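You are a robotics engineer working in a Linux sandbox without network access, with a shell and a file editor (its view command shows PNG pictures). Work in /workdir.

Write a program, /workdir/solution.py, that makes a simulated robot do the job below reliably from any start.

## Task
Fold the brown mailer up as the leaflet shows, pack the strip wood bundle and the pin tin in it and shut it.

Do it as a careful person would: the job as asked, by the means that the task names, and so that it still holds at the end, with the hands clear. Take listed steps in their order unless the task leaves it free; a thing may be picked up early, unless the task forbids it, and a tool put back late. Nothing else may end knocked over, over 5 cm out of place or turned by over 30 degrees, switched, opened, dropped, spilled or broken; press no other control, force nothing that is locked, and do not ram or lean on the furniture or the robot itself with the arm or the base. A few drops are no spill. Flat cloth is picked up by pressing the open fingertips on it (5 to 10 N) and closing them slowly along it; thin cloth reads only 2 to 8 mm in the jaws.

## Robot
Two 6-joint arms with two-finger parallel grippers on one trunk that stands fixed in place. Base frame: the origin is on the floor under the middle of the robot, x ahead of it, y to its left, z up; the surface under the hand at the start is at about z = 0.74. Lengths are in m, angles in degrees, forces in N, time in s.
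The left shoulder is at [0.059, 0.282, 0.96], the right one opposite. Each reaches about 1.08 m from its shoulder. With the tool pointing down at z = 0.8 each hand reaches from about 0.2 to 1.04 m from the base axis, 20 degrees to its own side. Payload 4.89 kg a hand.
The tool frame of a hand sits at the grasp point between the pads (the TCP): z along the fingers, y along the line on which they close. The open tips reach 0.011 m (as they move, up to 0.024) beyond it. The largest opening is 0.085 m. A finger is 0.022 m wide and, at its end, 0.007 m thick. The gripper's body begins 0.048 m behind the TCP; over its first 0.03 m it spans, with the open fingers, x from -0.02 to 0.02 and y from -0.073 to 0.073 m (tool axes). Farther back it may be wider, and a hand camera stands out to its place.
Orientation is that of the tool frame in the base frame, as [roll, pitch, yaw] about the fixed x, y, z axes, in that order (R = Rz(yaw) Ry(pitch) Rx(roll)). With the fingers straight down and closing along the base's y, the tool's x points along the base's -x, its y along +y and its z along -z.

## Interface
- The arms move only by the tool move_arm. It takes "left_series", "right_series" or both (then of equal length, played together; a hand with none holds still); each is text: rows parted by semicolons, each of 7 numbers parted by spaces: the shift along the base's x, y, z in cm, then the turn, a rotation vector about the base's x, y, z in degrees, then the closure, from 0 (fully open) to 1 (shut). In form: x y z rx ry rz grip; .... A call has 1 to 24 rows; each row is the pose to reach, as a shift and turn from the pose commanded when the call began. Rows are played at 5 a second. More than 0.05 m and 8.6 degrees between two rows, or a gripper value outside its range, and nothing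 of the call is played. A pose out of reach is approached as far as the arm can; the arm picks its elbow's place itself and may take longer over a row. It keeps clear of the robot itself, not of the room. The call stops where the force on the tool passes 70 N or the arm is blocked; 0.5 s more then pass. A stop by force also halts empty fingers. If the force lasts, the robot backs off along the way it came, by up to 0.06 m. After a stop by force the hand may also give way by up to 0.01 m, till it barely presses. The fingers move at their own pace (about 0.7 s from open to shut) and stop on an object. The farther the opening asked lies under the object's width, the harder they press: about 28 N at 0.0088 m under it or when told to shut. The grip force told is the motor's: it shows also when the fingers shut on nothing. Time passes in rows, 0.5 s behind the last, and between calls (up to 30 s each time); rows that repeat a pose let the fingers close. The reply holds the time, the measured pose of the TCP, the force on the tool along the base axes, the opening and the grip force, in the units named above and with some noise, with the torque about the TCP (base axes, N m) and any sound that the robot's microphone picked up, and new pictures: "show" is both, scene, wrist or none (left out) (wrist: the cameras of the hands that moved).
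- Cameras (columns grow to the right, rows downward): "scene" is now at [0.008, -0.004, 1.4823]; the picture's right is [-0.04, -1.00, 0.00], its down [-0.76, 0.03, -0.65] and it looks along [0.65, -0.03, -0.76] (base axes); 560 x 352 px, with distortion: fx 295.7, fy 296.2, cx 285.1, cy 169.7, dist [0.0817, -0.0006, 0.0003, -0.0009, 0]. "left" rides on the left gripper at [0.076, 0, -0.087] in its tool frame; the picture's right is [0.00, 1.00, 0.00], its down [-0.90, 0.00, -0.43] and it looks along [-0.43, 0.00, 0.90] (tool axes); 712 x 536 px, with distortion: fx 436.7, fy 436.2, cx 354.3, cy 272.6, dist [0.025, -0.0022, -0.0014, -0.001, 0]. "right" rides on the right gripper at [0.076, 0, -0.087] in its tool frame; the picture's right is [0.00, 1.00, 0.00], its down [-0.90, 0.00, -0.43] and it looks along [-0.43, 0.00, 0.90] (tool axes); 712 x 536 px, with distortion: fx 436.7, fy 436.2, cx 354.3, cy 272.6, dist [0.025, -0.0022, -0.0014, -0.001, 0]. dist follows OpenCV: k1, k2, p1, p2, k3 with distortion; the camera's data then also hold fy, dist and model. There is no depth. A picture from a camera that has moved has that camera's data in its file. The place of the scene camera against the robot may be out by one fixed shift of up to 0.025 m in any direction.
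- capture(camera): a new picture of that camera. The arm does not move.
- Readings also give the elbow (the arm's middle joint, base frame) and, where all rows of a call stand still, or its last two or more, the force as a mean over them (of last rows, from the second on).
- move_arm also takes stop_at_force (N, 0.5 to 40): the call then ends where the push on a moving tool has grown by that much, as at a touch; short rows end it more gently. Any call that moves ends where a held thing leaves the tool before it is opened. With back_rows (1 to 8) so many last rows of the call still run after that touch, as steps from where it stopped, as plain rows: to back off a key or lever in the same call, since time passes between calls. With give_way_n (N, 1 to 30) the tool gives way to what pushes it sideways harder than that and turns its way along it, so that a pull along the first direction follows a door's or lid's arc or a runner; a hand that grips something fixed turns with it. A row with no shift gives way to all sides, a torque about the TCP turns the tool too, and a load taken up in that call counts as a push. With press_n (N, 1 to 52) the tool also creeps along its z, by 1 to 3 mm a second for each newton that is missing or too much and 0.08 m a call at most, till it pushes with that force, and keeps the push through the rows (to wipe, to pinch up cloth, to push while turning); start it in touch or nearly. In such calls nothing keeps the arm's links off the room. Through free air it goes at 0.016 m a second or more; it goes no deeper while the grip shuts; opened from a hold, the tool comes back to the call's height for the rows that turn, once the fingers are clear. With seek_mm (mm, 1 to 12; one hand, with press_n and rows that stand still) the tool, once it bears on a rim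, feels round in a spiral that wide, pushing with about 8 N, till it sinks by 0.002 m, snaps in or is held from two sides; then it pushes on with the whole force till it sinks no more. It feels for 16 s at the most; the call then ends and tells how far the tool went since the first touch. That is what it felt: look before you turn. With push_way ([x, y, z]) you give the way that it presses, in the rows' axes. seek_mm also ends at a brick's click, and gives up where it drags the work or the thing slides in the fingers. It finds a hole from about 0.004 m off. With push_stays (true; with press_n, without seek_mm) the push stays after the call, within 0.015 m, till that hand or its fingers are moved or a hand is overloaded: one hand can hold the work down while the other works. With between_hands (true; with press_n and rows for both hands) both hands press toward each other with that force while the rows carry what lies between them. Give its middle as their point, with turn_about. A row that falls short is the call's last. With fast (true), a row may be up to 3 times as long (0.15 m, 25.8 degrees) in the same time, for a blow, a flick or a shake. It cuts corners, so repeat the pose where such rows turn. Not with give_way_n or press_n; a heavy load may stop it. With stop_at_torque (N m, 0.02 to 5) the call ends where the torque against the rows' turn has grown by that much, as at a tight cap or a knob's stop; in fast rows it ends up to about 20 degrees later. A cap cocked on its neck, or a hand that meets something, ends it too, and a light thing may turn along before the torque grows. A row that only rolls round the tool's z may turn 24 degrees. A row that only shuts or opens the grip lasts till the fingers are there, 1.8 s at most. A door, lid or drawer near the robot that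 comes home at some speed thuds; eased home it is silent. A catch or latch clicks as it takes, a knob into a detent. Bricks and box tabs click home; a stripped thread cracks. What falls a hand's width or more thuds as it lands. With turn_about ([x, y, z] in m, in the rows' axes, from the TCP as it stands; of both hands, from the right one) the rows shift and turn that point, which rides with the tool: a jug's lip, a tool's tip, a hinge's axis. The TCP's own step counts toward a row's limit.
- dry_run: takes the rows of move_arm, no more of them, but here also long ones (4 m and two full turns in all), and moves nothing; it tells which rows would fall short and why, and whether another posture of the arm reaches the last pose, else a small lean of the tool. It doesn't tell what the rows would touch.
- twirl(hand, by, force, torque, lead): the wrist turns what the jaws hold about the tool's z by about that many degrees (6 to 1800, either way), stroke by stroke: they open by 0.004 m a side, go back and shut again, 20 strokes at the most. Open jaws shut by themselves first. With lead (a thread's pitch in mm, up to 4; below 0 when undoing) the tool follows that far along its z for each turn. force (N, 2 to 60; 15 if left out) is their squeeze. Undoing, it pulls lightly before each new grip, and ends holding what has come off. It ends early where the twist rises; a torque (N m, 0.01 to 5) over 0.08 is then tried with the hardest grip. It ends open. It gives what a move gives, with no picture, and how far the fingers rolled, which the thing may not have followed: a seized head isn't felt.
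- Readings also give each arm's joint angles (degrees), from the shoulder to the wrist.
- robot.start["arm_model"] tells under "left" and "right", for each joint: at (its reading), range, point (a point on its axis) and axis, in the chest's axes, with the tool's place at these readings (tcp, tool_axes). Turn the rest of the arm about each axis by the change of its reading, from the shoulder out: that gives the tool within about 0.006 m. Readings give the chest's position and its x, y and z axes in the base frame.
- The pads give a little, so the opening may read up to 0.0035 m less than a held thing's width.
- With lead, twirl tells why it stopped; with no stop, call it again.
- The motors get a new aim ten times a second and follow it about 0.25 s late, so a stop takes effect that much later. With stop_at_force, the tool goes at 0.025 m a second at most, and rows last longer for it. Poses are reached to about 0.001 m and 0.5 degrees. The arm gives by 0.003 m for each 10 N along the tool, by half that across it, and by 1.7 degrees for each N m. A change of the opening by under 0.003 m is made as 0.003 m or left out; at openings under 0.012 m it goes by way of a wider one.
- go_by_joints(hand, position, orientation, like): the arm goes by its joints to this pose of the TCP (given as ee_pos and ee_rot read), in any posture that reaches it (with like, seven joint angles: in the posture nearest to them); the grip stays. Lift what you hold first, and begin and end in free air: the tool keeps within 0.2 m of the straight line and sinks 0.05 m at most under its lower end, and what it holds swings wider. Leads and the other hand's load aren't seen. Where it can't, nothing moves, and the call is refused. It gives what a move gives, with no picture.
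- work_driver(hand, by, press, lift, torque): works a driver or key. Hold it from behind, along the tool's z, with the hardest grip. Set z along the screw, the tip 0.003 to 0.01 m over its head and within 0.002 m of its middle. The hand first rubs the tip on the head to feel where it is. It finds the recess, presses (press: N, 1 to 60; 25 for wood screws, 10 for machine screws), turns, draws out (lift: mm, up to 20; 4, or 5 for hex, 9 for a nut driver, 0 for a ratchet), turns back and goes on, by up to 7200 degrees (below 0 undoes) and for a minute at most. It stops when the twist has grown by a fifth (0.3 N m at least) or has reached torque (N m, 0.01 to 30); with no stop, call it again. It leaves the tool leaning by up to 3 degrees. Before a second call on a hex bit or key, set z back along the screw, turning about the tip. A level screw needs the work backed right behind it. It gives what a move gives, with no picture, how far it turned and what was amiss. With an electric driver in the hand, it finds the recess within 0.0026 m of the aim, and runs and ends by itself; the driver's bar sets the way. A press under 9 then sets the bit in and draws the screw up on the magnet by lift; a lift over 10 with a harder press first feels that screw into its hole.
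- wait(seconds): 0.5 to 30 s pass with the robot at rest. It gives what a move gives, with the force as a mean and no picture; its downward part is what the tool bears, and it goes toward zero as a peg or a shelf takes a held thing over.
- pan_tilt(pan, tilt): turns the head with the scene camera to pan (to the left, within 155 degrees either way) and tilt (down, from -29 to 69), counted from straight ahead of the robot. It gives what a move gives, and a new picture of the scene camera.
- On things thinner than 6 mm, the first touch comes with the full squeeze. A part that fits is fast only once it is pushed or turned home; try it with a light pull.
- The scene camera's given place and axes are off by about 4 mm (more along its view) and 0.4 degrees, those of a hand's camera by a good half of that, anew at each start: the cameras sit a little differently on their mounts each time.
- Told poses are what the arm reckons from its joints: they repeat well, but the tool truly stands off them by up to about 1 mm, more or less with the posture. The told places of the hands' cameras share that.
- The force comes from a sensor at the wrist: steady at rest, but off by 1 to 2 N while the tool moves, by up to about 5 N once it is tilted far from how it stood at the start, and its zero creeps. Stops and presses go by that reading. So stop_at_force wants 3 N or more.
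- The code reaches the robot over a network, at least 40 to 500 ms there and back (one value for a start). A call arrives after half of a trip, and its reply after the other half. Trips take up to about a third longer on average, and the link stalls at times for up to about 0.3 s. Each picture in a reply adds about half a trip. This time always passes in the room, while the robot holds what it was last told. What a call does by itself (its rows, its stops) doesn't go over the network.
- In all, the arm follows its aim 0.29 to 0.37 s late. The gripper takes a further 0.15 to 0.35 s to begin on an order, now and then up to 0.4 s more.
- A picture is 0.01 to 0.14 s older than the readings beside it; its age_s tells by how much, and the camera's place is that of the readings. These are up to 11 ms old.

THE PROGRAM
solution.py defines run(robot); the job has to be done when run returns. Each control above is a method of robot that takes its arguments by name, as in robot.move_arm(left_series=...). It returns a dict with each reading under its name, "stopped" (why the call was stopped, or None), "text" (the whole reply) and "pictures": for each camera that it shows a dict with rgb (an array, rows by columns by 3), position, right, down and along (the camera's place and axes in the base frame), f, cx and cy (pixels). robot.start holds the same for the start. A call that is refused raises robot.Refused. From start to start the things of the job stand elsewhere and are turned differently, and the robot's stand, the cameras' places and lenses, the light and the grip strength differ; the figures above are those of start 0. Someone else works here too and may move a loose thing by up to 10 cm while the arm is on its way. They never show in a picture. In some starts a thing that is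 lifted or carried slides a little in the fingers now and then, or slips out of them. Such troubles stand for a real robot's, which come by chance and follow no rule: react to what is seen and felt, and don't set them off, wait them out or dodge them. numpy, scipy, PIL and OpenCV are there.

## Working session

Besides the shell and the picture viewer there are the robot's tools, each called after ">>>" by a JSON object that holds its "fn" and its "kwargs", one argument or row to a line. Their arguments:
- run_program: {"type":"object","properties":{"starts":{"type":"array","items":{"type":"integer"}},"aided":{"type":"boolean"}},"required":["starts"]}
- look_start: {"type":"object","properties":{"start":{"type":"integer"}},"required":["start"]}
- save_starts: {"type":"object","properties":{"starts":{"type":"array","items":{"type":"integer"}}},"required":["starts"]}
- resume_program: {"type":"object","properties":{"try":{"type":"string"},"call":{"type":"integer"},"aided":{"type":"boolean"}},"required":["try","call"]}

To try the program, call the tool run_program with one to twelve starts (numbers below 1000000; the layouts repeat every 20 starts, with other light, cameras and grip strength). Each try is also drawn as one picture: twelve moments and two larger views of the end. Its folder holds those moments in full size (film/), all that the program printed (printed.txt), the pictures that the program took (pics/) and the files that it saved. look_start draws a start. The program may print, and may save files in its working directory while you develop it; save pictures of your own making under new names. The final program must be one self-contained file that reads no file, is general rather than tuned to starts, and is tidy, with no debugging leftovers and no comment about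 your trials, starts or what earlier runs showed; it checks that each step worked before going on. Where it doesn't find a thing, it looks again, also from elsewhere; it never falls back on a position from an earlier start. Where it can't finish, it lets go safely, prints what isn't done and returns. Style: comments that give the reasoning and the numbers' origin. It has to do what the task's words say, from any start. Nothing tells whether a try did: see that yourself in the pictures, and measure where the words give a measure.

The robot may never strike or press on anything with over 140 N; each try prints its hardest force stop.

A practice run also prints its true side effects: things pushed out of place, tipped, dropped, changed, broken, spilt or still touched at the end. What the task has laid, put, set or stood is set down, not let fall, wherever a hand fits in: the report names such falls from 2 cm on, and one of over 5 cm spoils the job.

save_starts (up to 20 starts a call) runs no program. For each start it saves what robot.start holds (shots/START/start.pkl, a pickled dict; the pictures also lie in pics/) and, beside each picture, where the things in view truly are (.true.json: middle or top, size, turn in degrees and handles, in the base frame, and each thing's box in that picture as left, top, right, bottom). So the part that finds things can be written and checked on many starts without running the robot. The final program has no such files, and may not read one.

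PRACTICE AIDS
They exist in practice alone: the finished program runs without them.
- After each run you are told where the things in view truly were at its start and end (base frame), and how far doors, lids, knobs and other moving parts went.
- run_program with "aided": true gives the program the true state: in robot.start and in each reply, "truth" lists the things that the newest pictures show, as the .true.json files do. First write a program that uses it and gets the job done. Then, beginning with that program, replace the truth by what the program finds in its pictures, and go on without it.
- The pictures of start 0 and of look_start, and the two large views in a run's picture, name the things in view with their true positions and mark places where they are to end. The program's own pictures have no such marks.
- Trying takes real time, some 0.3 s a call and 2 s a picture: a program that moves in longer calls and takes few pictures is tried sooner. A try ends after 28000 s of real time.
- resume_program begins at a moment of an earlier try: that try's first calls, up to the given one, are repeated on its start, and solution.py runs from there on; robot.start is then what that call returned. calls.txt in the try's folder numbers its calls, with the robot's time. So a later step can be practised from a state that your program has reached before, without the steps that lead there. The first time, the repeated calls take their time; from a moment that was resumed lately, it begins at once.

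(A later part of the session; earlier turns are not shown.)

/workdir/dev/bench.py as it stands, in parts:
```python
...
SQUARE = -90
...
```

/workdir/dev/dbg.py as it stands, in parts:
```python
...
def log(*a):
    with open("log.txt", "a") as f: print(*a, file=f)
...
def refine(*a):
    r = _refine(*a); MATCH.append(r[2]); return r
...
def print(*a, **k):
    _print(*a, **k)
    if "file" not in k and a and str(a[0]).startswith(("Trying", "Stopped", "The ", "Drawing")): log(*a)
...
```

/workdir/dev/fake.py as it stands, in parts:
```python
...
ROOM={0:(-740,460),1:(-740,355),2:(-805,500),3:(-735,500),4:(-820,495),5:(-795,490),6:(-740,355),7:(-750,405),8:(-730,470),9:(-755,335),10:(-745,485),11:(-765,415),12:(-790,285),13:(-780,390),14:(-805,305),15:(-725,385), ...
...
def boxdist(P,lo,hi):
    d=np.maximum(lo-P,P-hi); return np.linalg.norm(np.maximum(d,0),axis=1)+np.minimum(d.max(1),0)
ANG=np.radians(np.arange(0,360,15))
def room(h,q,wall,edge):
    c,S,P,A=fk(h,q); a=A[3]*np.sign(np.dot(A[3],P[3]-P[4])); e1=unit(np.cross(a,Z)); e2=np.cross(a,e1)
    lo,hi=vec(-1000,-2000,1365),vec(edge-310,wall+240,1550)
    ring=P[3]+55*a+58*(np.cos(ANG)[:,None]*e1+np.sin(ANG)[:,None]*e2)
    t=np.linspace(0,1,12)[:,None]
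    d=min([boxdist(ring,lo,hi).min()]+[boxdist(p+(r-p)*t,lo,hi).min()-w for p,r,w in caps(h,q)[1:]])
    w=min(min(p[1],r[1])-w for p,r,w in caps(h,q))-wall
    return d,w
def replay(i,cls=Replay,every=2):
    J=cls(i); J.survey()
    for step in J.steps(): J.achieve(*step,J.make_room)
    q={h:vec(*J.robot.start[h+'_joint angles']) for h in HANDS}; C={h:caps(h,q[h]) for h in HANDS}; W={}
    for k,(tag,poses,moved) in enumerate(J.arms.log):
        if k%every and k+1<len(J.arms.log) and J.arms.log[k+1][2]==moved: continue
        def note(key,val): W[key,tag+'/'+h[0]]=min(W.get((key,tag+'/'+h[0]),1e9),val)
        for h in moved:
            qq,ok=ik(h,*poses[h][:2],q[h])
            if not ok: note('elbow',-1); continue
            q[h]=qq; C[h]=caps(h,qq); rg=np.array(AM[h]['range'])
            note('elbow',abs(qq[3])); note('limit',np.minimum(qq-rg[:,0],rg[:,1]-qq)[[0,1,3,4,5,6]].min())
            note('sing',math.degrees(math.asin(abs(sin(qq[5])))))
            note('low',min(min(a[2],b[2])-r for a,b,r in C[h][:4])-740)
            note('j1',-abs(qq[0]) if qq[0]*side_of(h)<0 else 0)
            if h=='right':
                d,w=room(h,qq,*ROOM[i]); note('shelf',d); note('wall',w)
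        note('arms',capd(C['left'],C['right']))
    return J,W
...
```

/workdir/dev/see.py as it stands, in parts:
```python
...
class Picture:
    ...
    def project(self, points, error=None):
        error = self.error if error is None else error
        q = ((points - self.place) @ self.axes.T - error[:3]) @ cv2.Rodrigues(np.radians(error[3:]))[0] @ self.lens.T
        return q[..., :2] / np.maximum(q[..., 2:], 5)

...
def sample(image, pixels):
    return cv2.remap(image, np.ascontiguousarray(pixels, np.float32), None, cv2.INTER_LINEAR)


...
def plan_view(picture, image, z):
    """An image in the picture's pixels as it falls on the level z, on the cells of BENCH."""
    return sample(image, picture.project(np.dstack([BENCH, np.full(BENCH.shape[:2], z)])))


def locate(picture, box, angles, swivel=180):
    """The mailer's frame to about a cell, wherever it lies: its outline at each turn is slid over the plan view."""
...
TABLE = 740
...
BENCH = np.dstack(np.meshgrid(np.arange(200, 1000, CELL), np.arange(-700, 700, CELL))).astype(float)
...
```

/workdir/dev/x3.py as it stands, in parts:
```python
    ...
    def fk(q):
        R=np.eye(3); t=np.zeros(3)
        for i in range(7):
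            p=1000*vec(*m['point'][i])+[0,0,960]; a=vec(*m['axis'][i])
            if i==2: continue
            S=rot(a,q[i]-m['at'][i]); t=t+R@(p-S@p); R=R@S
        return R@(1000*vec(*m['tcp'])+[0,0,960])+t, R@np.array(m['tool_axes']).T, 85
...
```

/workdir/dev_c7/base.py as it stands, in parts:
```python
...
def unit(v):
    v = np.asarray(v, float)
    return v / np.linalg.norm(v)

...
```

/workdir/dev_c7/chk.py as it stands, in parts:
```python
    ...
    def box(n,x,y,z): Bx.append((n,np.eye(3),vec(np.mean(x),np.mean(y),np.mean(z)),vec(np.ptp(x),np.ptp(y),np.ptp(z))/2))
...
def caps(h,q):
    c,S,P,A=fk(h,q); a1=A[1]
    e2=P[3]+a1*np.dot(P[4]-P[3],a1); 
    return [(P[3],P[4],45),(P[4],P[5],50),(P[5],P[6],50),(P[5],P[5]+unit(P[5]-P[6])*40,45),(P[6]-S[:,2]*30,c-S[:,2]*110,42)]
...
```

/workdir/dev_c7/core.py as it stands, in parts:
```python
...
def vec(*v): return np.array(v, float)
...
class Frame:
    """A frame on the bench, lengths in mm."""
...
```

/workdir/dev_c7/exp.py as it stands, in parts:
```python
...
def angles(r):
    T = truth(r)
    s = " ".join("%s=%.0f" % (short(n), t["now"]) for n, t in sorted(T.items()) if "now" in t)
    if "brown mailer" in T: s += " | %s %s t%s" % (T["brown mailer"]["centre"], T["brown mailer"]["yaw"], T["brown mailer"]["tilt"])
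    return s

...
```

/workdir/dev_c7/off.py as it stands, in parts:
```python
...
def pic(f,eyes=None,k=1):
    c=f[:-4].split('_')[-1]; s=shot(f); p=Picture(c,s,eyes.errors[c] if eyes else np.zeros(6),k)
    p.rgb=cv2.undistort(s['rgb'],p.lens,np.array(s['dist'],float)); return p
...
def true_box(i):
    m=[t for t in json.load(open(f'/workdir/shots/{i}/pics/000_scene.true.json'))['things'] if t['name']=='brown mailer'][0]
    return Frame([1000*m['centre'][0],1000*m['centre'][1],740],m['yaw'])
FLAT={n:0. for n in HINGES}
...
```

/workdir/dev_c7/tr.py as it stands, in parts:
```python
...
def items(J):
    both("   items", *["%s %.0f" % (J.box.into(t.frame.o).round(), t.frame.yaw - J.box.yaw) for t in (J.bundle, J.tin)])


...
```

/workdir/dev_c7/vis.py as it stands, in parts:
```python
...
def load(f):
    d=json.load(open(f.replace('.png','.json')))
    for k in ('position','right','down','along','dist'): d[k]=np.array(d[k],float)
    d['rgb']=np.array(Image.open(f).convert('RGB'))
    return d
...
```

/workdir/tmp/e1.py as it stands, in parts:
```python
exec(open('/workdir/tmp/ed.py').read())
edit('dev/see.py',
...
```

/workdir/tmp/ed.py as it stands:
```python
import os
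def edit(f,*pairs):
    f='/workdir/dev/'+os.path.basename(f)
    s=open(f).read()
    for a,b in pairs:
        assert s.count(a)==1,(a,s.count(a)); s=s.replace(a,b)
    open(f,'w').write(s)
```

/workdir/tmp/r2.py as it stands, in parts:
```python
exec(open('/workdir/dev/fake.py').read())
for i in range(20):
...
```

View /workdir/tmp/a.png

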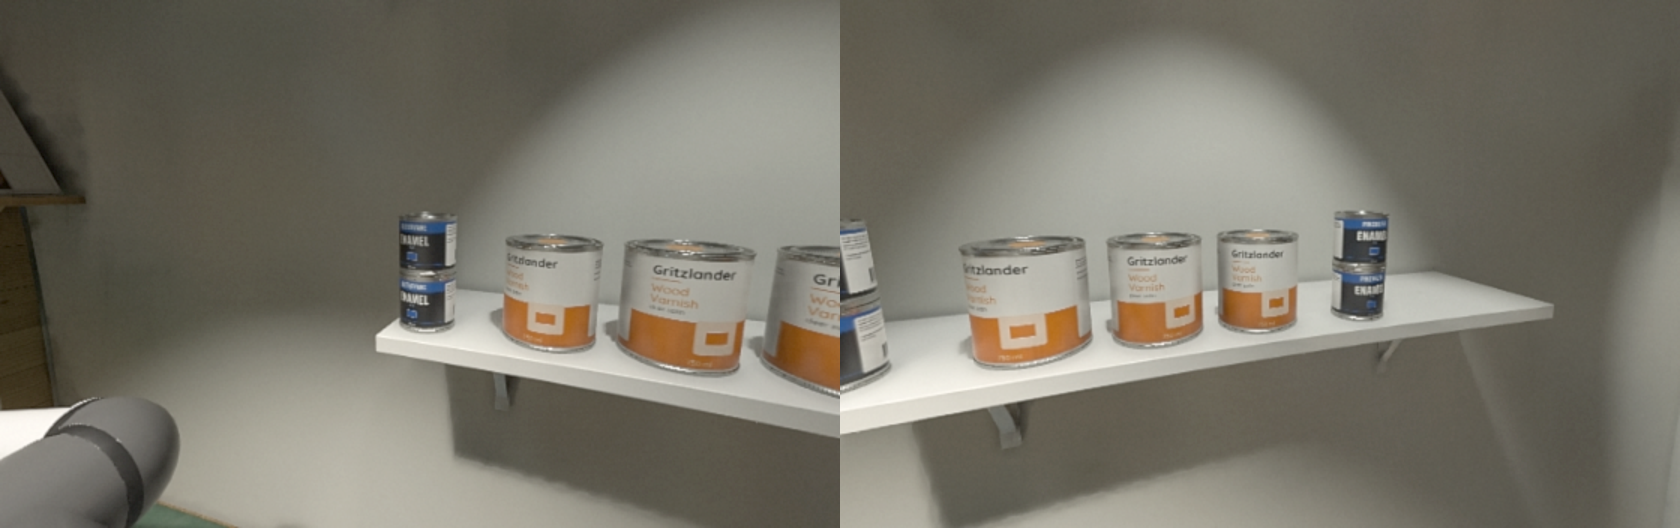

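```bash
cd /workdir; grep -n -B1 "TXT\|STOP" runs/061_start3/log.txt | cut -c1-130; echo; grep -n -B1 "TXT\|STOP" runs/061_start19/log.txt | cut -c1-130
```

```text
10-   12 run:1318 r 319.5 -207.9 1024.3 F -0 -0 0 g85.3 | 
11:  STOP run stopped in row 1 (right hand): the arm was blocked (forearm on something outside); th
12:  TXT the right forearm leant on something, up to 80 N
13:  TXT hardest press of base, trunk or arm so far: 79 N
14-   13 run:1325 r 366.7 -287.9 1023.4 F -0 0 -0 g85.3  
15:  TXT the right forearm leant on something, up to 41 N
16:  TXT hardest press of base, trunk or arm so far: 79 N
17-   15 run:1316 r 458.1 -288.1 1054.4 F -1 0 -0 g85.3  
18:  TXT hardest press of base, trunk or arm so far: 79 N
19-   16 run:1318 r 453.1 -274.3 1054.1 F 0 -0 0 g85.3  
20:  TXT hardest press of base, trunk or arm so far: 79 N
21-   17 run:1318 r 448.1 -260.6 1054.3 F 0 -0 0 g85.3  
22:  TXT hardest press of base, trunk or arm so far: 79 N
23-   18 run:1318 r 441.7 -247.2 1054.2 F 0 -0 0 g85.3  
24:  TXT hardest press of base, trunk or arm so far: 79 N
25-   19 run:1318 r 435.2 -234.0 1054.2 F 0 -0 -0 g85.3  
26:  TXT hardest press of base, trunk or arm so far: 79 N
27-   20 run:1318 r 429.0 -220.8 1054.5 F 0 -0 0 g85.3  
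28:  TXT hardest press of base, trunk or arm so far: 79 N
29-   21 run:1318 r 421.7 -208.3 1054.5 F 0 -0 0 g85.3  
30:  TXT hardest press of base, trunk or arm so far: 79 N
31-   22 run:1318 r 413.8 -195.3 1054.4 F -0 -0 0 g85.3  
32:  TXT hardest press of base, trunk or arm so far: 79 N
33-   23 run:1318 r 406.0 -183.8 1054.5 F 0 -0 0 g85.3  
34:  TXT hardest press of base, trunk or arm so far: 79 N
35-   24 run:1318 r 397.2 -171.3 1054.4 F 0 -1 -0 g85.3  
36:  TXT hardest press of base, trunk or arm so far: 79 N
37-   25 run:1318 r 388.6 -160.0 1054.2 F 0 -0 -0 g85.3  
38:  TXT hardest press of base, trunk or arm so far: 79 N
39-   26 run:1318 r 378.9 -148.3 1054.3 F 0 -0 -0 g85.3  
40:  TXT hardest press of base, trunk or arm so far: 79 N
41-   27 run:1318 r 369.2 -138.2 1054.4 F -0 -0 -0 g85.3  
42:  TXT hardest press of base, trunk or arm so far: 79 N
43-   28 run:1318 r 359.5 -127.5 1054.1 F 0 -0 0 g85.3  
44:  TXT hardest press of base, trunk or arm so far: 79 N
45-   29 run:1318 r 349.3 -116.9 1054.3 F 0 -0 -0 g85.3  
46:  TXT hardest press of base, trunk or arm so far: 79 N
47-   30 run:1318 r 338.4 -106.5 1054.6 F 0 -0 -0 g85.3  
48:  TXT the right forearm leant on something, up to 26 N
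49:  TXT hardest press of base, trunk or arm so far: 79 N
50-   31 run:1318 r 330.1 -95.2 1055.9 F -0 0 -0 g85.3 | 
51:  STOP run stopped in row 1 (right hand): the arm was blocked (forearm on something outside); th
52:  TXT the right forearm leant on something, up to 75 N
53:  TXT hardest press of base, trunk or arm so far: 79 N
54-   33 run:1325 r 458.9 -288.2 1054.7 F 0 1 -0 g85.3  
55:  TXT the right forearm leant on something, up to 46 N
56:  TXT hardest press of base, trunk or arm so far: 79 N
57-   35 run:1316 r 525.5 -288.3 1062.8 F -1 0 -0 g85.3  
58:  TXT hardest press of base, trunk or arm so far: 79 N
59-   36 run:1318 r 520.5 -271.8 1062.6 F 0 -0 -0 g85.3  
60:  TXT hardest press of base, trunk or arm so far: 79 N
61-   37 run:1318 r 514.4 -256.1 1062.8 F -0 -0 0 g85.3  
62:  TXT hardest press of base, trunk or arm so far: 79 N
63-   38 run:1318 r 508.8 -240.1 1062.8 F 0 -0 0 g85.3  
64:  TXT hardest press of base, trunk or arm so far: 79 N
65-   39 run:1318 r 501.9 -224.8 1062.9 F 0 -0 0 g85.3  
66:  TXT hardest press of base, trunk or arm so far: 79 N
67-   40 run:1318 r 494.7 -209.6 1062.9 F 0 -0 -0 g85.3  
68:  TXT hardest press of base, trunk or arm so far: 79 N
69-   41 run:1318 r 487.3 -194.6 1062.9 F 1 -0 0 g85.3  
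70:  TXT hardest press of base, trunk or arm so far: 79 N
71-   42 run:1318 r 478.6 -179.7 1062.6 F 0 -0 0 g85.3  
72:  TXT hardest press of base, trunk or arm so far: 79 N
73-   43 run:1318 r 470.6 -165.5 1062.8 F 0 0 -0 g85.3  
74:  TXT hardest press of base, trunk or arm so far: 79 N
75-   44 run:1318 r 460.8 -151.6 1062.5 F 0 -0 0 g85.3  
76:  TXT hardest press of base, trunk or arm so far: 79 N
77-   45 run:1318 r 451.0 -137.1 1062.6 F 0 -1 -0 g85.3  
78:  TXT hardest press of base, trunk or arm so far: 79 N
79-   46 run:1318 r 440.4 -123.8 1062.4 F 0 -0 0 g85.3  
80:  TXT hardest press of base, trunk or arm so far: 79 N
81-   47 run:1318 r 430.1 -111.3 1062.7 F 0 -0 0 g85.3  
82:  TXT hardest press of base, trunk or arm so far: 79 N
83-   48 run:1318 r 419.7 -98.0 1062.6 F 0 -0 -0 g85.3  
84:  TXT hardest press of base, trunk or arm so far: 79 N
85-   48 run:1318 r 407.6 -85.9 1062.6 F 0 0 0 g85.3  
86:  TXT hardest press of base, trunk or arm so far: 79 N
87-   50 run:1318 r 396.4 -74.1 1062.6 F 0 -0 0 g85.3  
88:  TXT hardest press of base, trunk or arm so far: 79 N
89-   50 run:1318 r 383.6 -62.7 1062.9 F 0 0 0 g85.3  
90:  TXT hardest press of base, trunk or arm so far: 79 N
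91-   52 run:1318 r 371.5 -51.5 1062.6 F 0 -0 0 g85.3  
92:  TXT hardest press of base, trunk or arm so far: 79 N
93-   52 run:1318 r 357.5 -41.3 1062.6 F 0 -0 0 g85.3  
94:  TXT hardest press of base, trunk or arm so far: 79 N
95-   55 run:1325 r 525.3 -288.6 1063.3 F -0 0 0 g85.3  
96:  TXT hardest press of base, trunk or arm so far: 79 N
97-   56 run:1316 r 525.0 -288.1 1063.2 F -0 0 0 g85.3  
98:  TXT hardest press of base, trunk or arm so far: 79 N
99-   57 run:1318 r 529.4 -304.4 1063.3 F 0 1 0 g85.3  
100:  TXT hardest press of base, trunk or arm so far: 79 N
101-   58 run:1318 r 533.4 -320.7 1063.1 F 0 0 -0 g85.3  
102:  TXT hardest press of base, trunk or arm so far: 79 N
103-   59 run:1318 r 536.4 -336.8 1063.2 F 0 0 0 g85.3  
104:  TXT hardest press of base, trunk or arm so far: 79 N
105-   60 run:1318 r 538.8 -353.6 1062.2 F 0 0 0 g85.3  
106:  TXT hardest press of base, trunk or arm so far: 79 N
107-   61 run:1318 r 541.2 -370.6 1062.6 F 0 0 -0 g85.3  
108:  TXT hardest press of base, trunk or arm so far: 79 N
109-   62 run:1318 r 542.6 -387.3 1062.5 F 0 0 -0 g85.3  
110:  TXT hardest press of base, trunk or arm so far: 79 N
111-   63 run:1318 r 543.7 -404.2 1063.0 F -0 0 0 g85.3  
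112:  TXT hardest press of base, trunk or arm so far: 79 N
113-   64 run:1318 r 543.6 -421.0 1063.0 F 0 0 0 g85.3  
114:  TXT hardest press of base, trunk or arm so far: 79 N
115-   65 run:1318 r 543.6 -437.6 1063.1 F 0 1 0 g85.3  
116:  TXT hardest press of base, trunk or arm so far: 79 N
117-   66 run:1318 r 543.0 -454.6 1063.3 F -0 0 0 g85.3  
118:  TXT hardest press of base, trunk or arm so far: 79 N
119-   67 run:1318 r 542.4 -467.6 1062.4 F 0 0 0 g85.3  
120:  TXT the right forearm leant on something, up to 62 N
121:  TXT hardest press of base, trunk or arm so far: 79 N
122-   69 run:1318 r 545.7 -459.2 1062.3 F -0 0 0 g85.3 | 
123:  STOP run stopped in row 1 (right hand): the arm was blocked (forearm on something outside); th
124:  TXT the right forearm leant on something, up to 77 N
125:  TXT hardest press of base, trunk or arm so far: 79 N
126-   70 run:1325 r 524.0 -285.9 1063.2 F 0 -0 0 g85.3  
127:  TXT hardest press of base, trunk or arm so far: 79 N
128-   72 run:1316 r 583.0 -286.1 1061.8 F -0 -0 0 g85.3  
129:  TXT hardest press of base, trunk or arm so far: 79 N
130-   73 run:1318 r 586.8 -304.1 1062.2 F -0 0 -0 g85.3  
131:  TXT hardest press of base, trunk or arm so far: 79 N
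132-   74 run:1318 r 590.9 -322.9 1062.2 F -0 0 -0 g85.3  
133:  TXT hardest press of base, trunk or arm so far: 79 N
134-   75 run:1318 r 594.4 -341.7 1062.1 F 0 0 0 g85.3  
135:  TXT hardest press of base, trunk or arm so far: 79 N
136-   76 run:1318 r 596.9 -360.3 1062.2 F -0 0 0 g85.3  
137:  TXT hardest press of base, trunk or arm so far: 79 N
138-   77 run:1318 r 597.6 -378.8 1062.5 F 0 0 -0 g85.3  
139:  TXT hardest press of base, trunk or arm so far: 79 N
140-   78 run:1318 r 599.3 -397.4 1062.1 F -0 0 -0 g85.3  
141:  TXT hardest press of base, trunk or arm so far: 79 N
142-   79 run:1318 r 599.7 -416.4 1062.4 F 0 0 -0 g85.3  
143:  TXT hardest press of base, trunk or arm so far: 79 N
144-   80 run:1318 r 599.3 -435.4 1062.4 F -0 0 0 g85.3  
145:  TXT hardest press of base, trunk or arm so far: 79 N
146-   81 run:1318 r 599.0 -454.6 1061.8 F -0 1 0 g85.3  
147:  TXT hardest press of base, trunk or arm so far: 79 N
148-   82 run:1318 r 597.0 -472.8 1062.7 F 0 1 0 g85.3  
149:  TXT hardest press of base, trunk or arm so far: 79 N
150-   83 run:1318 r 596.8 -487.7 1062.3 F 0 1 0 g85.3  
151:  TXT the right forearm leant on something, up to 55 N
152:  TXT hardest press of base, trunk or arm so far: 79 N
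153-   84 run:1318 r 596.7 -488.6 1062.5 F 0 0 0 g85.3 | 
154:  STOP run stopped in row 1 (right hand): the arm was blocked (forearm on something outside); th
155:  TXT the right forearm leant on something, up to 73 N
156:  TXT hardest press of base, trunk or arm so far: 79 N
157-   86 run:1325 r 581.7 -288.1 1061.5 F -0 0 0 g85.3  
158:  TXT the right forearm leant on something, up to 58 N
159:  TXT hardest press of base, trunk or arm so far: 79 N
160-   87 run:1316 r 633.0 -289.0 1054.4 F -1 0 0 g85.3  
161:  TXT hardest press of base, trunk or arm so far: 79 N
162-   88 run:1318 r 637.2 -308.9 1054.1 F -0 1 0 g85.3  
163:  TXT hardest press of base, trunk or arm so far: 79 N
164-   89 run:1318 r 641.2 -329.2 1054.3 F 0 0 0 g85.3  
165:  TXT hardest press of base, trunk or arm so far: 79 N
166-   90 run:1318 r 644.2 -349.3 1054.4 F 0 0 -0 g85.3  
167:  TXT hardest press of base, trunk or arm so far: 79 N
168-   91 run:1318 r 645.7 -369.9 1054.3 F 0 0 -0 g85.3  
169:  TXT hardest press of base, trunk or arm so far: 79 N
170-   92 run:1318 r 647.5 -390.2 1054.1 F -0 0 -0 g85.3  
171:  TXT hardest press of base, trunk or arm so far: 79 N
172-   93 run:1318 r 648.3 -410.8 1053.7 F 0 0 0 g85.3  
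173:  TXT hardest press of base, trunk or arm so far: 79 N
174-   94 run:1318 r 648.8 -421.3 1053.5 F 0 0 -0 g85.3 | 
175:  STOP run stopped in row 1 (right hand): the arm was blocked (forearm on something outside); th
176:  TXT the right forearm leant on something, up to 18 N
177:  TXT hardest press of base, trunk or arm so far: 79 N
178-   96 run:1325 r 633.5 -286.0 1054.8 F 0 -0 0 g85.3  
179:  TXT the right forearm leant on something, up to 11 N
180:  TXT hardest press of base, trunk or arm so far: 79 N
181-   97 run:1316 r 690.9 -286.6 1038.7 F -0 -0 0 g85.3  
182:  TXT hardest press of base, trunk or arm so far: 79 N
183-   98 run:1318 r 695.2 -308.4 1038.5 F -0 0 -0 g85.3  
184:  TXT hardest press of base, trunk or arm so far: 79 N
185-   99 run:1318 r 699.0 -330.8 1038.5 F -0 0 0 g85.3  
186:  TXT hardest press of base, trunk or arm so far: 79 N
187-  100 run:1318 r 701.7 -353.2 1038.4 F 0 0 0 g85.3  
188:  TXT hardest press of base, trunk or arm so far: 79 N
189-  101 run:1318 r 703.1 -375.4 1038.2 F -0 0 0 g85.3  
190:  TXT hardest press of base, trunk or arm so far: 79 N
191-  102 run:1318 r 704.5 -397.9 1038.4 F 0 0 0 g85.3  
192:  TXT hardest press of base, trunk or arm so far: 79 N
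193-  103 run:1318 r 705.4 -420.6 1038.6 F -0 1 -0 g85.3  
194:  TXT hardest press of base, trunk or arm so far: 79 N
195-  104 run:1318 r 704.5 -442.6 1038.4 F 0 0 0 g85.3  
196:  TXT hardest press of base, trunk or arm so far: 79 N
197-  105 run:1318 r 703.6 -465.7 1038.1 F 0 0 0 g85.3  
198:  TXT hardest press of base, trunk or arm so far: 79 N
199-  106 run:1318 r 704.7 -475.4 1039.8 F 0 0 0 g85.3 | 
200:  STOP run stopped in row 1 (right hand): the arm was blocked (forearm on something outside); th
201:  TXT the right forearm leant on something, up to 82 N
202:  TXT hardest press of base, trunk or arm so far: 82 N
203-  107 run:1325 r 707.7 -472.9 1038.0 F -0 0 0 g85.3 | 
204:  STOP run stopped in row 1 (right hand): the arm was blocked; the commanded pose is now the mea
205:  TXT the right forearm leant on something, up to 32 N
206:  TXT hardest press of base, trunk or arm so far: 82 N

10-   12 run:1318 r 318.7 -206.9 1024.7 F 0 -1 -1 g85.2 | 
11:  STOP run stopped in row 1 (right hand): the arm was blocked (forearm on something outside); th
12:  TXT the right forearm leant on something, up to 79 N
13:  TXT hardest press of base, trunk or arm so far: 78 N
14-   14 run:1325 r 366.9 -288.5 1023.4 F 0 -0 -1 g85.2  
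15:  TXT the right forearm leant on something, up to 55 N
16:  TXT hardest press of base, trunk or arm so far: 78 N
17-   15 run:1316 r 458.2 -288.4 1054.0 F 0 -0 -1 g85.2  
18:  TXT hardest press of base, trunk or arm so far: 78 N
19-   16 run:1318 r 453.4 -274.7 1054.0 F -0 -1 -1 g85.2  
20:  TXT hardest press of base, trunk or arm so far: 78 N
21-   17 run:1318 r 447.9 -261.0 1054.0 F -0 0 -1 g85.2  
22:  TXT hardest press of base, trunk or arm so far: 78 N
23-   18 run:1318 r 442.0 -247.4 1053.8 F 0 -1 -1 g85.2  
24:  TXT hardest press of base, trunk or arm so far: 78 N
25-   19 run:1318 r 436.0 -234.5 1053.9 F 0 -1 -0 g85.2  
26:  TXT hardest press of base, trunk or arm so far: 78 N
27-   20 run:1318 r 429.2 -221.8 1053.8 F 0 -0 -1 g85.2  
28:  TXT hardest press of base, trunk or arm so far: 78 N
29-   21 run:1318 r 422.2 -208.7 1053.9 F 0 -0 -1 g85.2  
30:  TXT hardest press of base, trunk or arm so far: 78 N
31-   22 run:1318 r 414.3 -196.0 1053.6 F -0 -1 -1 g85.2  
32:  TXT hardest press of base, trunk or arm so far: 78 N
33-   23 run:1318 r 406.3 -183.8 1053.7 F 0 -0 -0 g85.2  
34:  TXT hardest press of base, trunk or arm so far: 78 N
35-   24 run:1318 r 397.3 -172.3 1053.8 F -0 -1 -1 g85.2  
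36:  TXT hardest press of base, trunk or arm so far: 78 N
37-   25 run:1318 r 388.2 -160.3 1054.0 F 0 -0 -0 g85.2  
38:  TXT hardest press of base, trunk or arm so far: 78 N
39-   26 run:1318 r 378.9 -149.1 1053.9 F 0 -1 -0 g85.2  
40:  TXT hardest press of base, trunk or arm so far: 78 N
41-   28 run:1318 r 369.2 -138.2 1054.0 F -0 -1 -1 g85.2  
42:  TXT hardest press of base, trunk or arm so far: 78 N
43-   28 run:1318 r 359.8 -127.9 1054.1 F -0 -1 -0 g85.2  
44:  TXT hardest press of base, trunk or arm so far: 78 N
45-   30 run:1318 r 349.0 -117.3 1053.9 F -0 -0 -1 g85.2  
46:  TXT hardest press of base, trunk or arm so far: 78 N
47-   31 run:1318 r 338.4 -107.1 1054.0 F 0 -1 -1 g85.2  
48:  TXT the right forearm leant on something, up to 27 N
49:  TXT hardest press of base, trunk or arm so far: 78 N
50-   32 run:1318 r 331.1 -95.0 1054.4 F -0 -0 -1 g85.2 | 
51:  STOP run stopped in row 1 (right hand): the arm was blocked; the commanded pose is now the mea
52:  TXT the right forearm leant on something, up to 76 N
53:  TXT hardest press of base, trunk or arm so far: 78 N
54-   34 run:1325 r 340.5 -108.4 1053.7 F -0 0 -1 g85.2 | 
55:  STOP run stopped in row 3 (right hand): the arm was blocked; the commanded pose is now the mea
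56:  TXT the right forearm leant on something, up to 39 N
57:  TXT hardest press of base, trunk or arm so far: 78 N
```

```bash
cd /workdir; python3 - <<'E'
exec(open('tmp/ed.py').read())
s=open('dev/fake.py').read()
a=s.index('def room('); b=s.index('def replay(')
s=s[:a]+'''def room(h,q,wall,edge):
    c,S,P,A=fk(h,q); f=unit(P[4]-P[3])
    lo,hi=vec(-1000,-2000,1350),vec(edge-310,wall+228,1550)
    t=np.linspace(0,1,12)[:,None]
    d=min([boxdist(P[3][None],lo,hi)[0]-50,boxdist(P[3]+f*vec(30,55)[:,None],lo,hi).min()-60]+[boxdist(p+(r-p)*t,lo,hi).min()-w for p,r,w in caps(h,q)])
    w=min(min(p[1],r[1])-w for p,r,w in caps(h,q))-wall
    return d,w
'''+s[b:]
open('dev/fake.py','w').write(s)
E
cat > tmp/r1.py <<'E'
exec(open('/workdir/dev/fake.py').read())
from multiprocessing import Pool
print([round(room('right',vec(a,b,0,c,100,90,0),-735,e)[0]) for a,b,c,e in ((15,-25,125,500),(29.7,-12,112,500),(-21.3,-3,103,500),(-21.5,5,95,500),(-13.2,12,88,500),(-16.5,20,80,500),(-21.8,5.8,131.4,470))])
for i in ROOM: ROOM[i]=(-735,ROOM[i][1]+15)
def f(a):
    i,y=a
    class R(Replay):
        def station(self):
            x, _, _ = self.box.o
            return Frame((np.clip(x, 480 if self.angles["back"] > 62 else 0, 610), y, TABLE), SQUARE)
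        def is_clear(self,t): return True
    J,W=replay(i,R,3)
    s=sorted((v,t) for (k,t),v in W.items() if k=='shelf')[:6]
    return '%d y%d '%a+' '.join('%s %.0f'%(t[:-2],v) for v,t in s)
with Pool(2) as p: print('\n'.join(p.map(f,[(i,y) for i in (8,18,19,9,12) for y in (-100,-50,0,50)])))
E
time OMP_NUM_THREADS=1 python3 tmp/r1.py
```

```text
[-4, -1, -4, -3, 2, -1, 4]
8 y-100 ear -12 park 0 wings_in 4 wing 17 roll_side 18 square 20
8 y-50 ear 4 park 12 wings_in 16 square 20 hold_for_front 21 take 25
8 y0 wings_in 18 ear 18 square 20 park 20 hold_for_front 21 take 25
8 y50 square 20 park 20 hold_for_front 21 take 25 wings_in 27 ear 33
18 y-100 ear -4 park 8 wings_in 11 wing 22 roll_side 22 take 24
18 y-50 ear 12 park 18 wings_in 20 take 28 roll_side 31 get_under 31
18 y0 wings_in 20 park 25 ear 28 take 31 get_under 31 wing 35
18 y50 wings_in 31 get_under 31 park 31 ear 33 take 36 hold_side 41
19 y-100 ear 21 park 22 wings_in 25 wing 30 roll_side 30 take 31
19 y-50 ear 25 park 27 wings_in 30 take 32 get_under 32 wing 33
19 y0 park 28 wings_in 29 hold_front 29 ear 30 hold_for_back 32 hold_ears 32
19 y50 park 31 ear 32 get_under 32 hold_ears 33 wings_in 33 hold_for_back 33
9 y-100 park 27 push_back 33 hold_inside 33 tuck 34 hold_ears 35 hold_for_front 35
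9 y-50 park 26 push_back 30 hold_ears 32 hold_inside 33 get_under 34 raise_lid 34
9 y0 park 23 hold_front 23 hold_for_back 27 hold_inside 30 wings_in 30 roll_side 30
9 y50 park 26 hold_front 27 get_under 28 roll_side 28 hold_inside 28 hold_for_back 28
12 y-100 park 22 square 25 push_back 32 hold_ears 36 get_under 38 hold_inside 38
12 y-50 park 17 square 25 push_back 32 hold_inside 33 get_under 36 hold_ears 37
12 y0 park 9 hold_for_back 10 hold_front 17 square 25 hold_inside 29 hold_side 29
12 y50 park 9 hold_for_back 9 hold_front 22 square 25 ear 26 get_under 27
real	0m15.544s
user	0m27.841s
sys	0m0.100s
```

```bash
cd /workdir; cat > tmp/p2.py <<'E'
exec(open('/workdir/dev/off.py').read())
for i in range(20):
    L=[t for c in ('scene','left','right') for t in json.load(open(f'/workdir/shots/{i}/pics/000_{c}.true.json'))['things'] if t['name']=='leaflet']
    p=pic(f'/workdir/shots/{i}/pics/000_scene.png'); B=true_box(i)
    R=locate(p,B,FLAT,8); R,_,m=refine([p],R,FLAT,[]); sh=B.o-R.o
    xs,ys=np.arange(B.o[0]+200,1200,2.),np.arange(-500,400,4.)
    G=np.dstack([*np.meshgrid(xs,ys,indexing='ij'),np.full((len(xs),len(ys)),740.)])-sh
    im=sample(p.rgb.astype(np.float32),p.project(G))+6
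    w=(im.min(2)>0.55*np.percentile(im.min(2),97))&(np.abs(np.log(im[...,0]/im[...,2]))<0.3)&(np.log(im[...,1]/im[...,0])<0.08)
    w=cv2.morphologyEx(w.astype(np.uint8),cv2.MORPH_OPEN,np.ones((3,5)))
    n,lab,st,_=cv2.connectedComponentsWithStats(cv2.dilate(w,np.ones((7,5)))); k=1+st[1:,4].argmax(); w=w*(lab==k)
    cols=np.nonzero(w.any(0))[0]; fx=xs[w[:,cols].argmax(0)]; fy=ys[cols]
    best=max(((np.abs(fx-(fx[a]+(fy-fy[a])*(fx[b]-fx[a])/(fy[b]-fy[a])))<5).sum(),a,b) for a in range(0,len(fx),3) for b in range(a+15,len(fx),3))
    _,a,b=best; ok=np.abs(fx-(fx[a]+(fy-fy[a])*(fx[b]-fx[a])/(fy[b]-fy[a])))<5; c=np.polyfit(fy[ok],fx[ok],1); y0,y1=fy[ok].min(),fy[ok].max()
    print('%d:((%.0f,%.0f),(%.0f,%.0f)),'%(i,np.polyval(c,y0),y0,np.polyval(c,y1),y1),'# box %.0f,%.0f'%tuple(B.o[:2]),'gap %.0f'%(np.polyval(c,B.o[1])-B.o[0]),'at y0 %.0f'%(np.polyval(c,0)-min(B.o[0],610)),'turn %.0f'%np.degrees(np.arctan(c[0])),L and {k:v for k,v in L[0].items() if k in('centre','size','yaw')})
E
python3 tmp/p2.py
```

```text
0:((893,-228),(934,204)), # box 615,1 gap 300 at y0 305 turn 5 []
1:((801,-200),(798,144)), # box 487,-27 gap 312 at y0 312 turn -1 []
2:((952,-204),(926,224)), # box 632,-118 gap 315 at y0 330 turn -3 []
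3:((941,-272),(926,152)), # box 637,-11 gap 295 at y0 321 turn -2 []
4:((983,-260),(899,160)), # box 635,-137 gap 324 at y0 321 turn -11 []
5:((922,-328),(978,100)), # box 632,-63 gap 325 at y0 355 turn 7 []
6:((782,-300),(827,128)), # box 479,11 gap 336 at y0 334 turn 6 {'centre': [0.89, -0.097, 0.873], 'size': [0.42, 0.193, 0.265], 'yaw': -96.0}
7:((841,-240),(866,124)), # box 534,-75 gap 319 at y0 324 turn 4 {'centre': [0.935, -0.037, 0.873], 'size': [0.42, 0.193, 0.265], 'yaw': -94.0}
8:((990,-336),(865,84)), # box 645,-105 gap 276 at y0 280 turn -17 []
9:((991,-124),(962,144)), # box 499,-92 gap 489 at y0 479 turn -6 {'centre': [0.89, 0.035, 0.873], 'size': [0.42, 0.193, 0.265], 'yaw': -84.0}
10:((996,-264),(921,160)), # box 698,56 gap 242 at y0 340 turn -10 []
11:((863,-336),(871,100)), # box 550,-4 gap 319 at y0 319 turn 1 []
12:((698,-356),(834,52)), # box 428,-107 gap 353 at y0 389 turn 18 {'centre': [0.849, -0.181, 0.873], 'size': [0.42, 0.193, 0.265], 'yaw': -109.0}
13:((876,-312),(852,116)), # box 592,-23 gap 267 at y0 266 turn -3 []
14:((721,-288),(785,-20)), # box 428,-46 gap 351 at y0 362 turn 14 []
15:((876,-180),(791,240)), # box 538,-83 gap 318 at y0 302 turn -11 []
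16:((912,-312),(823,108)), # box 538,-11 gap 310 at y0 308 turn -12 []
17:((921,-436),(900,-4)), # box 595,-174 gap 313 at y0 305 turn -3 []
18:((857,-300),(934,120)), # box 580,-63 gap 320 at y0 332 turn 10 []
19:((844,-320),(866,108)), # box 527,-79 gap 329 at y0 333 turn 3 []
```

```bash
cd /workdir; cat > tmp/p3.py <<'E'
exec(open('/workdir/dev/off.py').read())
ROOM={0:460,1:355,2:500,3:500,4:495,5:490,6:355,7:405,8:470,9:335,10:485,11:415,12:285,13:390,14:305,15:385,16:400,17:440,18:435,19:375}
def front_edge(picture):
    green = plan_view(picture, picture.maps["stuff"], TABLE) < -0.5
    return BENCH[0, np.argmax(green.mean(0) > 0.3), 0], green.mean(0)
for i in range(20):
    p=pic(f'/workdir/shots/{i}/pics/000_scene.png'); B=true_box(i)
    R=locate(p,B,FLAT,8); R,_,m=refine([p],R,FLAT,[]); sh=B.o-R.o
    e,g=front_edge(p); k=int((e-200)/5)
    print(i,'edge %.0f'%(e+sh[0]),ROOM[i],'box-edge %.0f'%(B.o[0]-e-sh[0]),'before %.2f after %.2f'%(g[:k-3].max(),g[k+3:k+12].min()))
E
python3 tmp/p3.py; for r in 24 25 27 29 30; do grep -E "^ *[0-9]+ [01]\.[0-9]+ " runs/057_start$r/log.txt | awk '{printf "%s ",$3}'; echo; done
```

```text
0 edge 449 460 box-edge 166 before 0.02 after 0.77
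1 edge 352 355 box-edge 135 before 0.05 after 0.60
2 edge 506 500 box-edge 126 before 0.00 after 0.62
3 edge 506 500 box-edge 131 before 0.00 after 0.69
4 edge 504 495 box-edge 131 before 0.04 after 0.66
5 edge 500 490 box-edge 132 before 0.03 after 0.63
6 edge 351 355 box-edge 128 before 0.03 after 0.68
7 edge 412 405 box-edge 122 before 0.10 after 0.67
8 edge 455 470 box-edge 190 before 0.03 after 0.85
9 edge 351 335 box-edge 148 before 0.00 after 0.75
10 edge 505 485 box-edge 193 before 0.00 after 0.79
11 edge 404 415 box-edge 146 before 0.07 after 0.69
12 edge 299 285 box-edge 129 before 0.05 after 0.59
13 edge 407 390 box-edge 185 before 0.00 after 0.77
14 edge 301 305 box-edge 127 before 0.05 after 0.62
15 edge 402 385 box-edge 136 before 0.00 after 0.74
16 edge 406 400 box-edge 132 before 0.00 after 0.66
17 edge 453 440 box-edge 142 before 0.03 after 0.66
18 edge 451 435 box-edge 129 before 0.00 after 0.71
19 edge 398 375 box-edge 129 before 0.00 after 0.70
635,-138,-92 635,-138,-92 639,-139,-93 612,-120,-90 611,-120,-90 612,-120,-90 612,-120,-90 612,-120,-90 612,-120,-90 613,-119,-90 613,-122,-90 615,-120,-91 617,-121,-92 619,-120,-90 620,-120,-90 622,-120,-90 622,-120,-90 622,-120,-90 622,-120,-90 622,-121,-90 625,-120,-90 625,-120,-90 
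633,-63,-101 632,-63,-101 635,-63,-102 610,-64,-90 610,-64,-90 610,-64,-90 611,-64,-90 611,-64,-90 612,-65,-90 612,-63,-90 615,-68,-90 615,-65,-89 617,-65,-90 620,-64,-87 620,-64,-87 623,-64,-87 623,-64,-87 623,-64,-87 623,-64,-87 623,-64,-87 624,-64,-87 
534,-74,-94 534,-74,-94 538,-74,-95 537,-74,-95 536,-74,-95 536,-74,-95 536,-74,-95 536,-75,-95 537,-75,-95 538,-78,-95 540,-77,-95 541,-77,-96 545,-76,-93 545,-76,-93 547,-76,-93 547,-76,-93 548,-76,-93 548,-77,-93 551,-77,-92 551,-77,-92 
498,-91,-131 498,-91,-131 500,-94,-132 501,-94,-90 501,-94,-90 500,-94,-90 501,-94,-90 501,-94,-90 501,-95,-90 501,-94,-90 502,-96,-91 503,-93,-91 504,-93,-91 507,-91,-89 507,-92,-89 510,-92,-89 510,-92,-89 510,-92,-89 510,-92,-89 512,-91,-89 512,-91,-89 
698,57,-131 698,57,-131 701,56,-132 612,54,-91 613,54,-91 613,54,-91 613,54,-91 613,54,-91 613,54,-91 614,54,-91 618,53,-91 619,53,-91 621,53,-92 625,54,-88 611,54,-90 611,54,-90 613,54,-90 613,54,-90 614,55,-90 614,55,-90 616,54,-90 616,54,-90 
```

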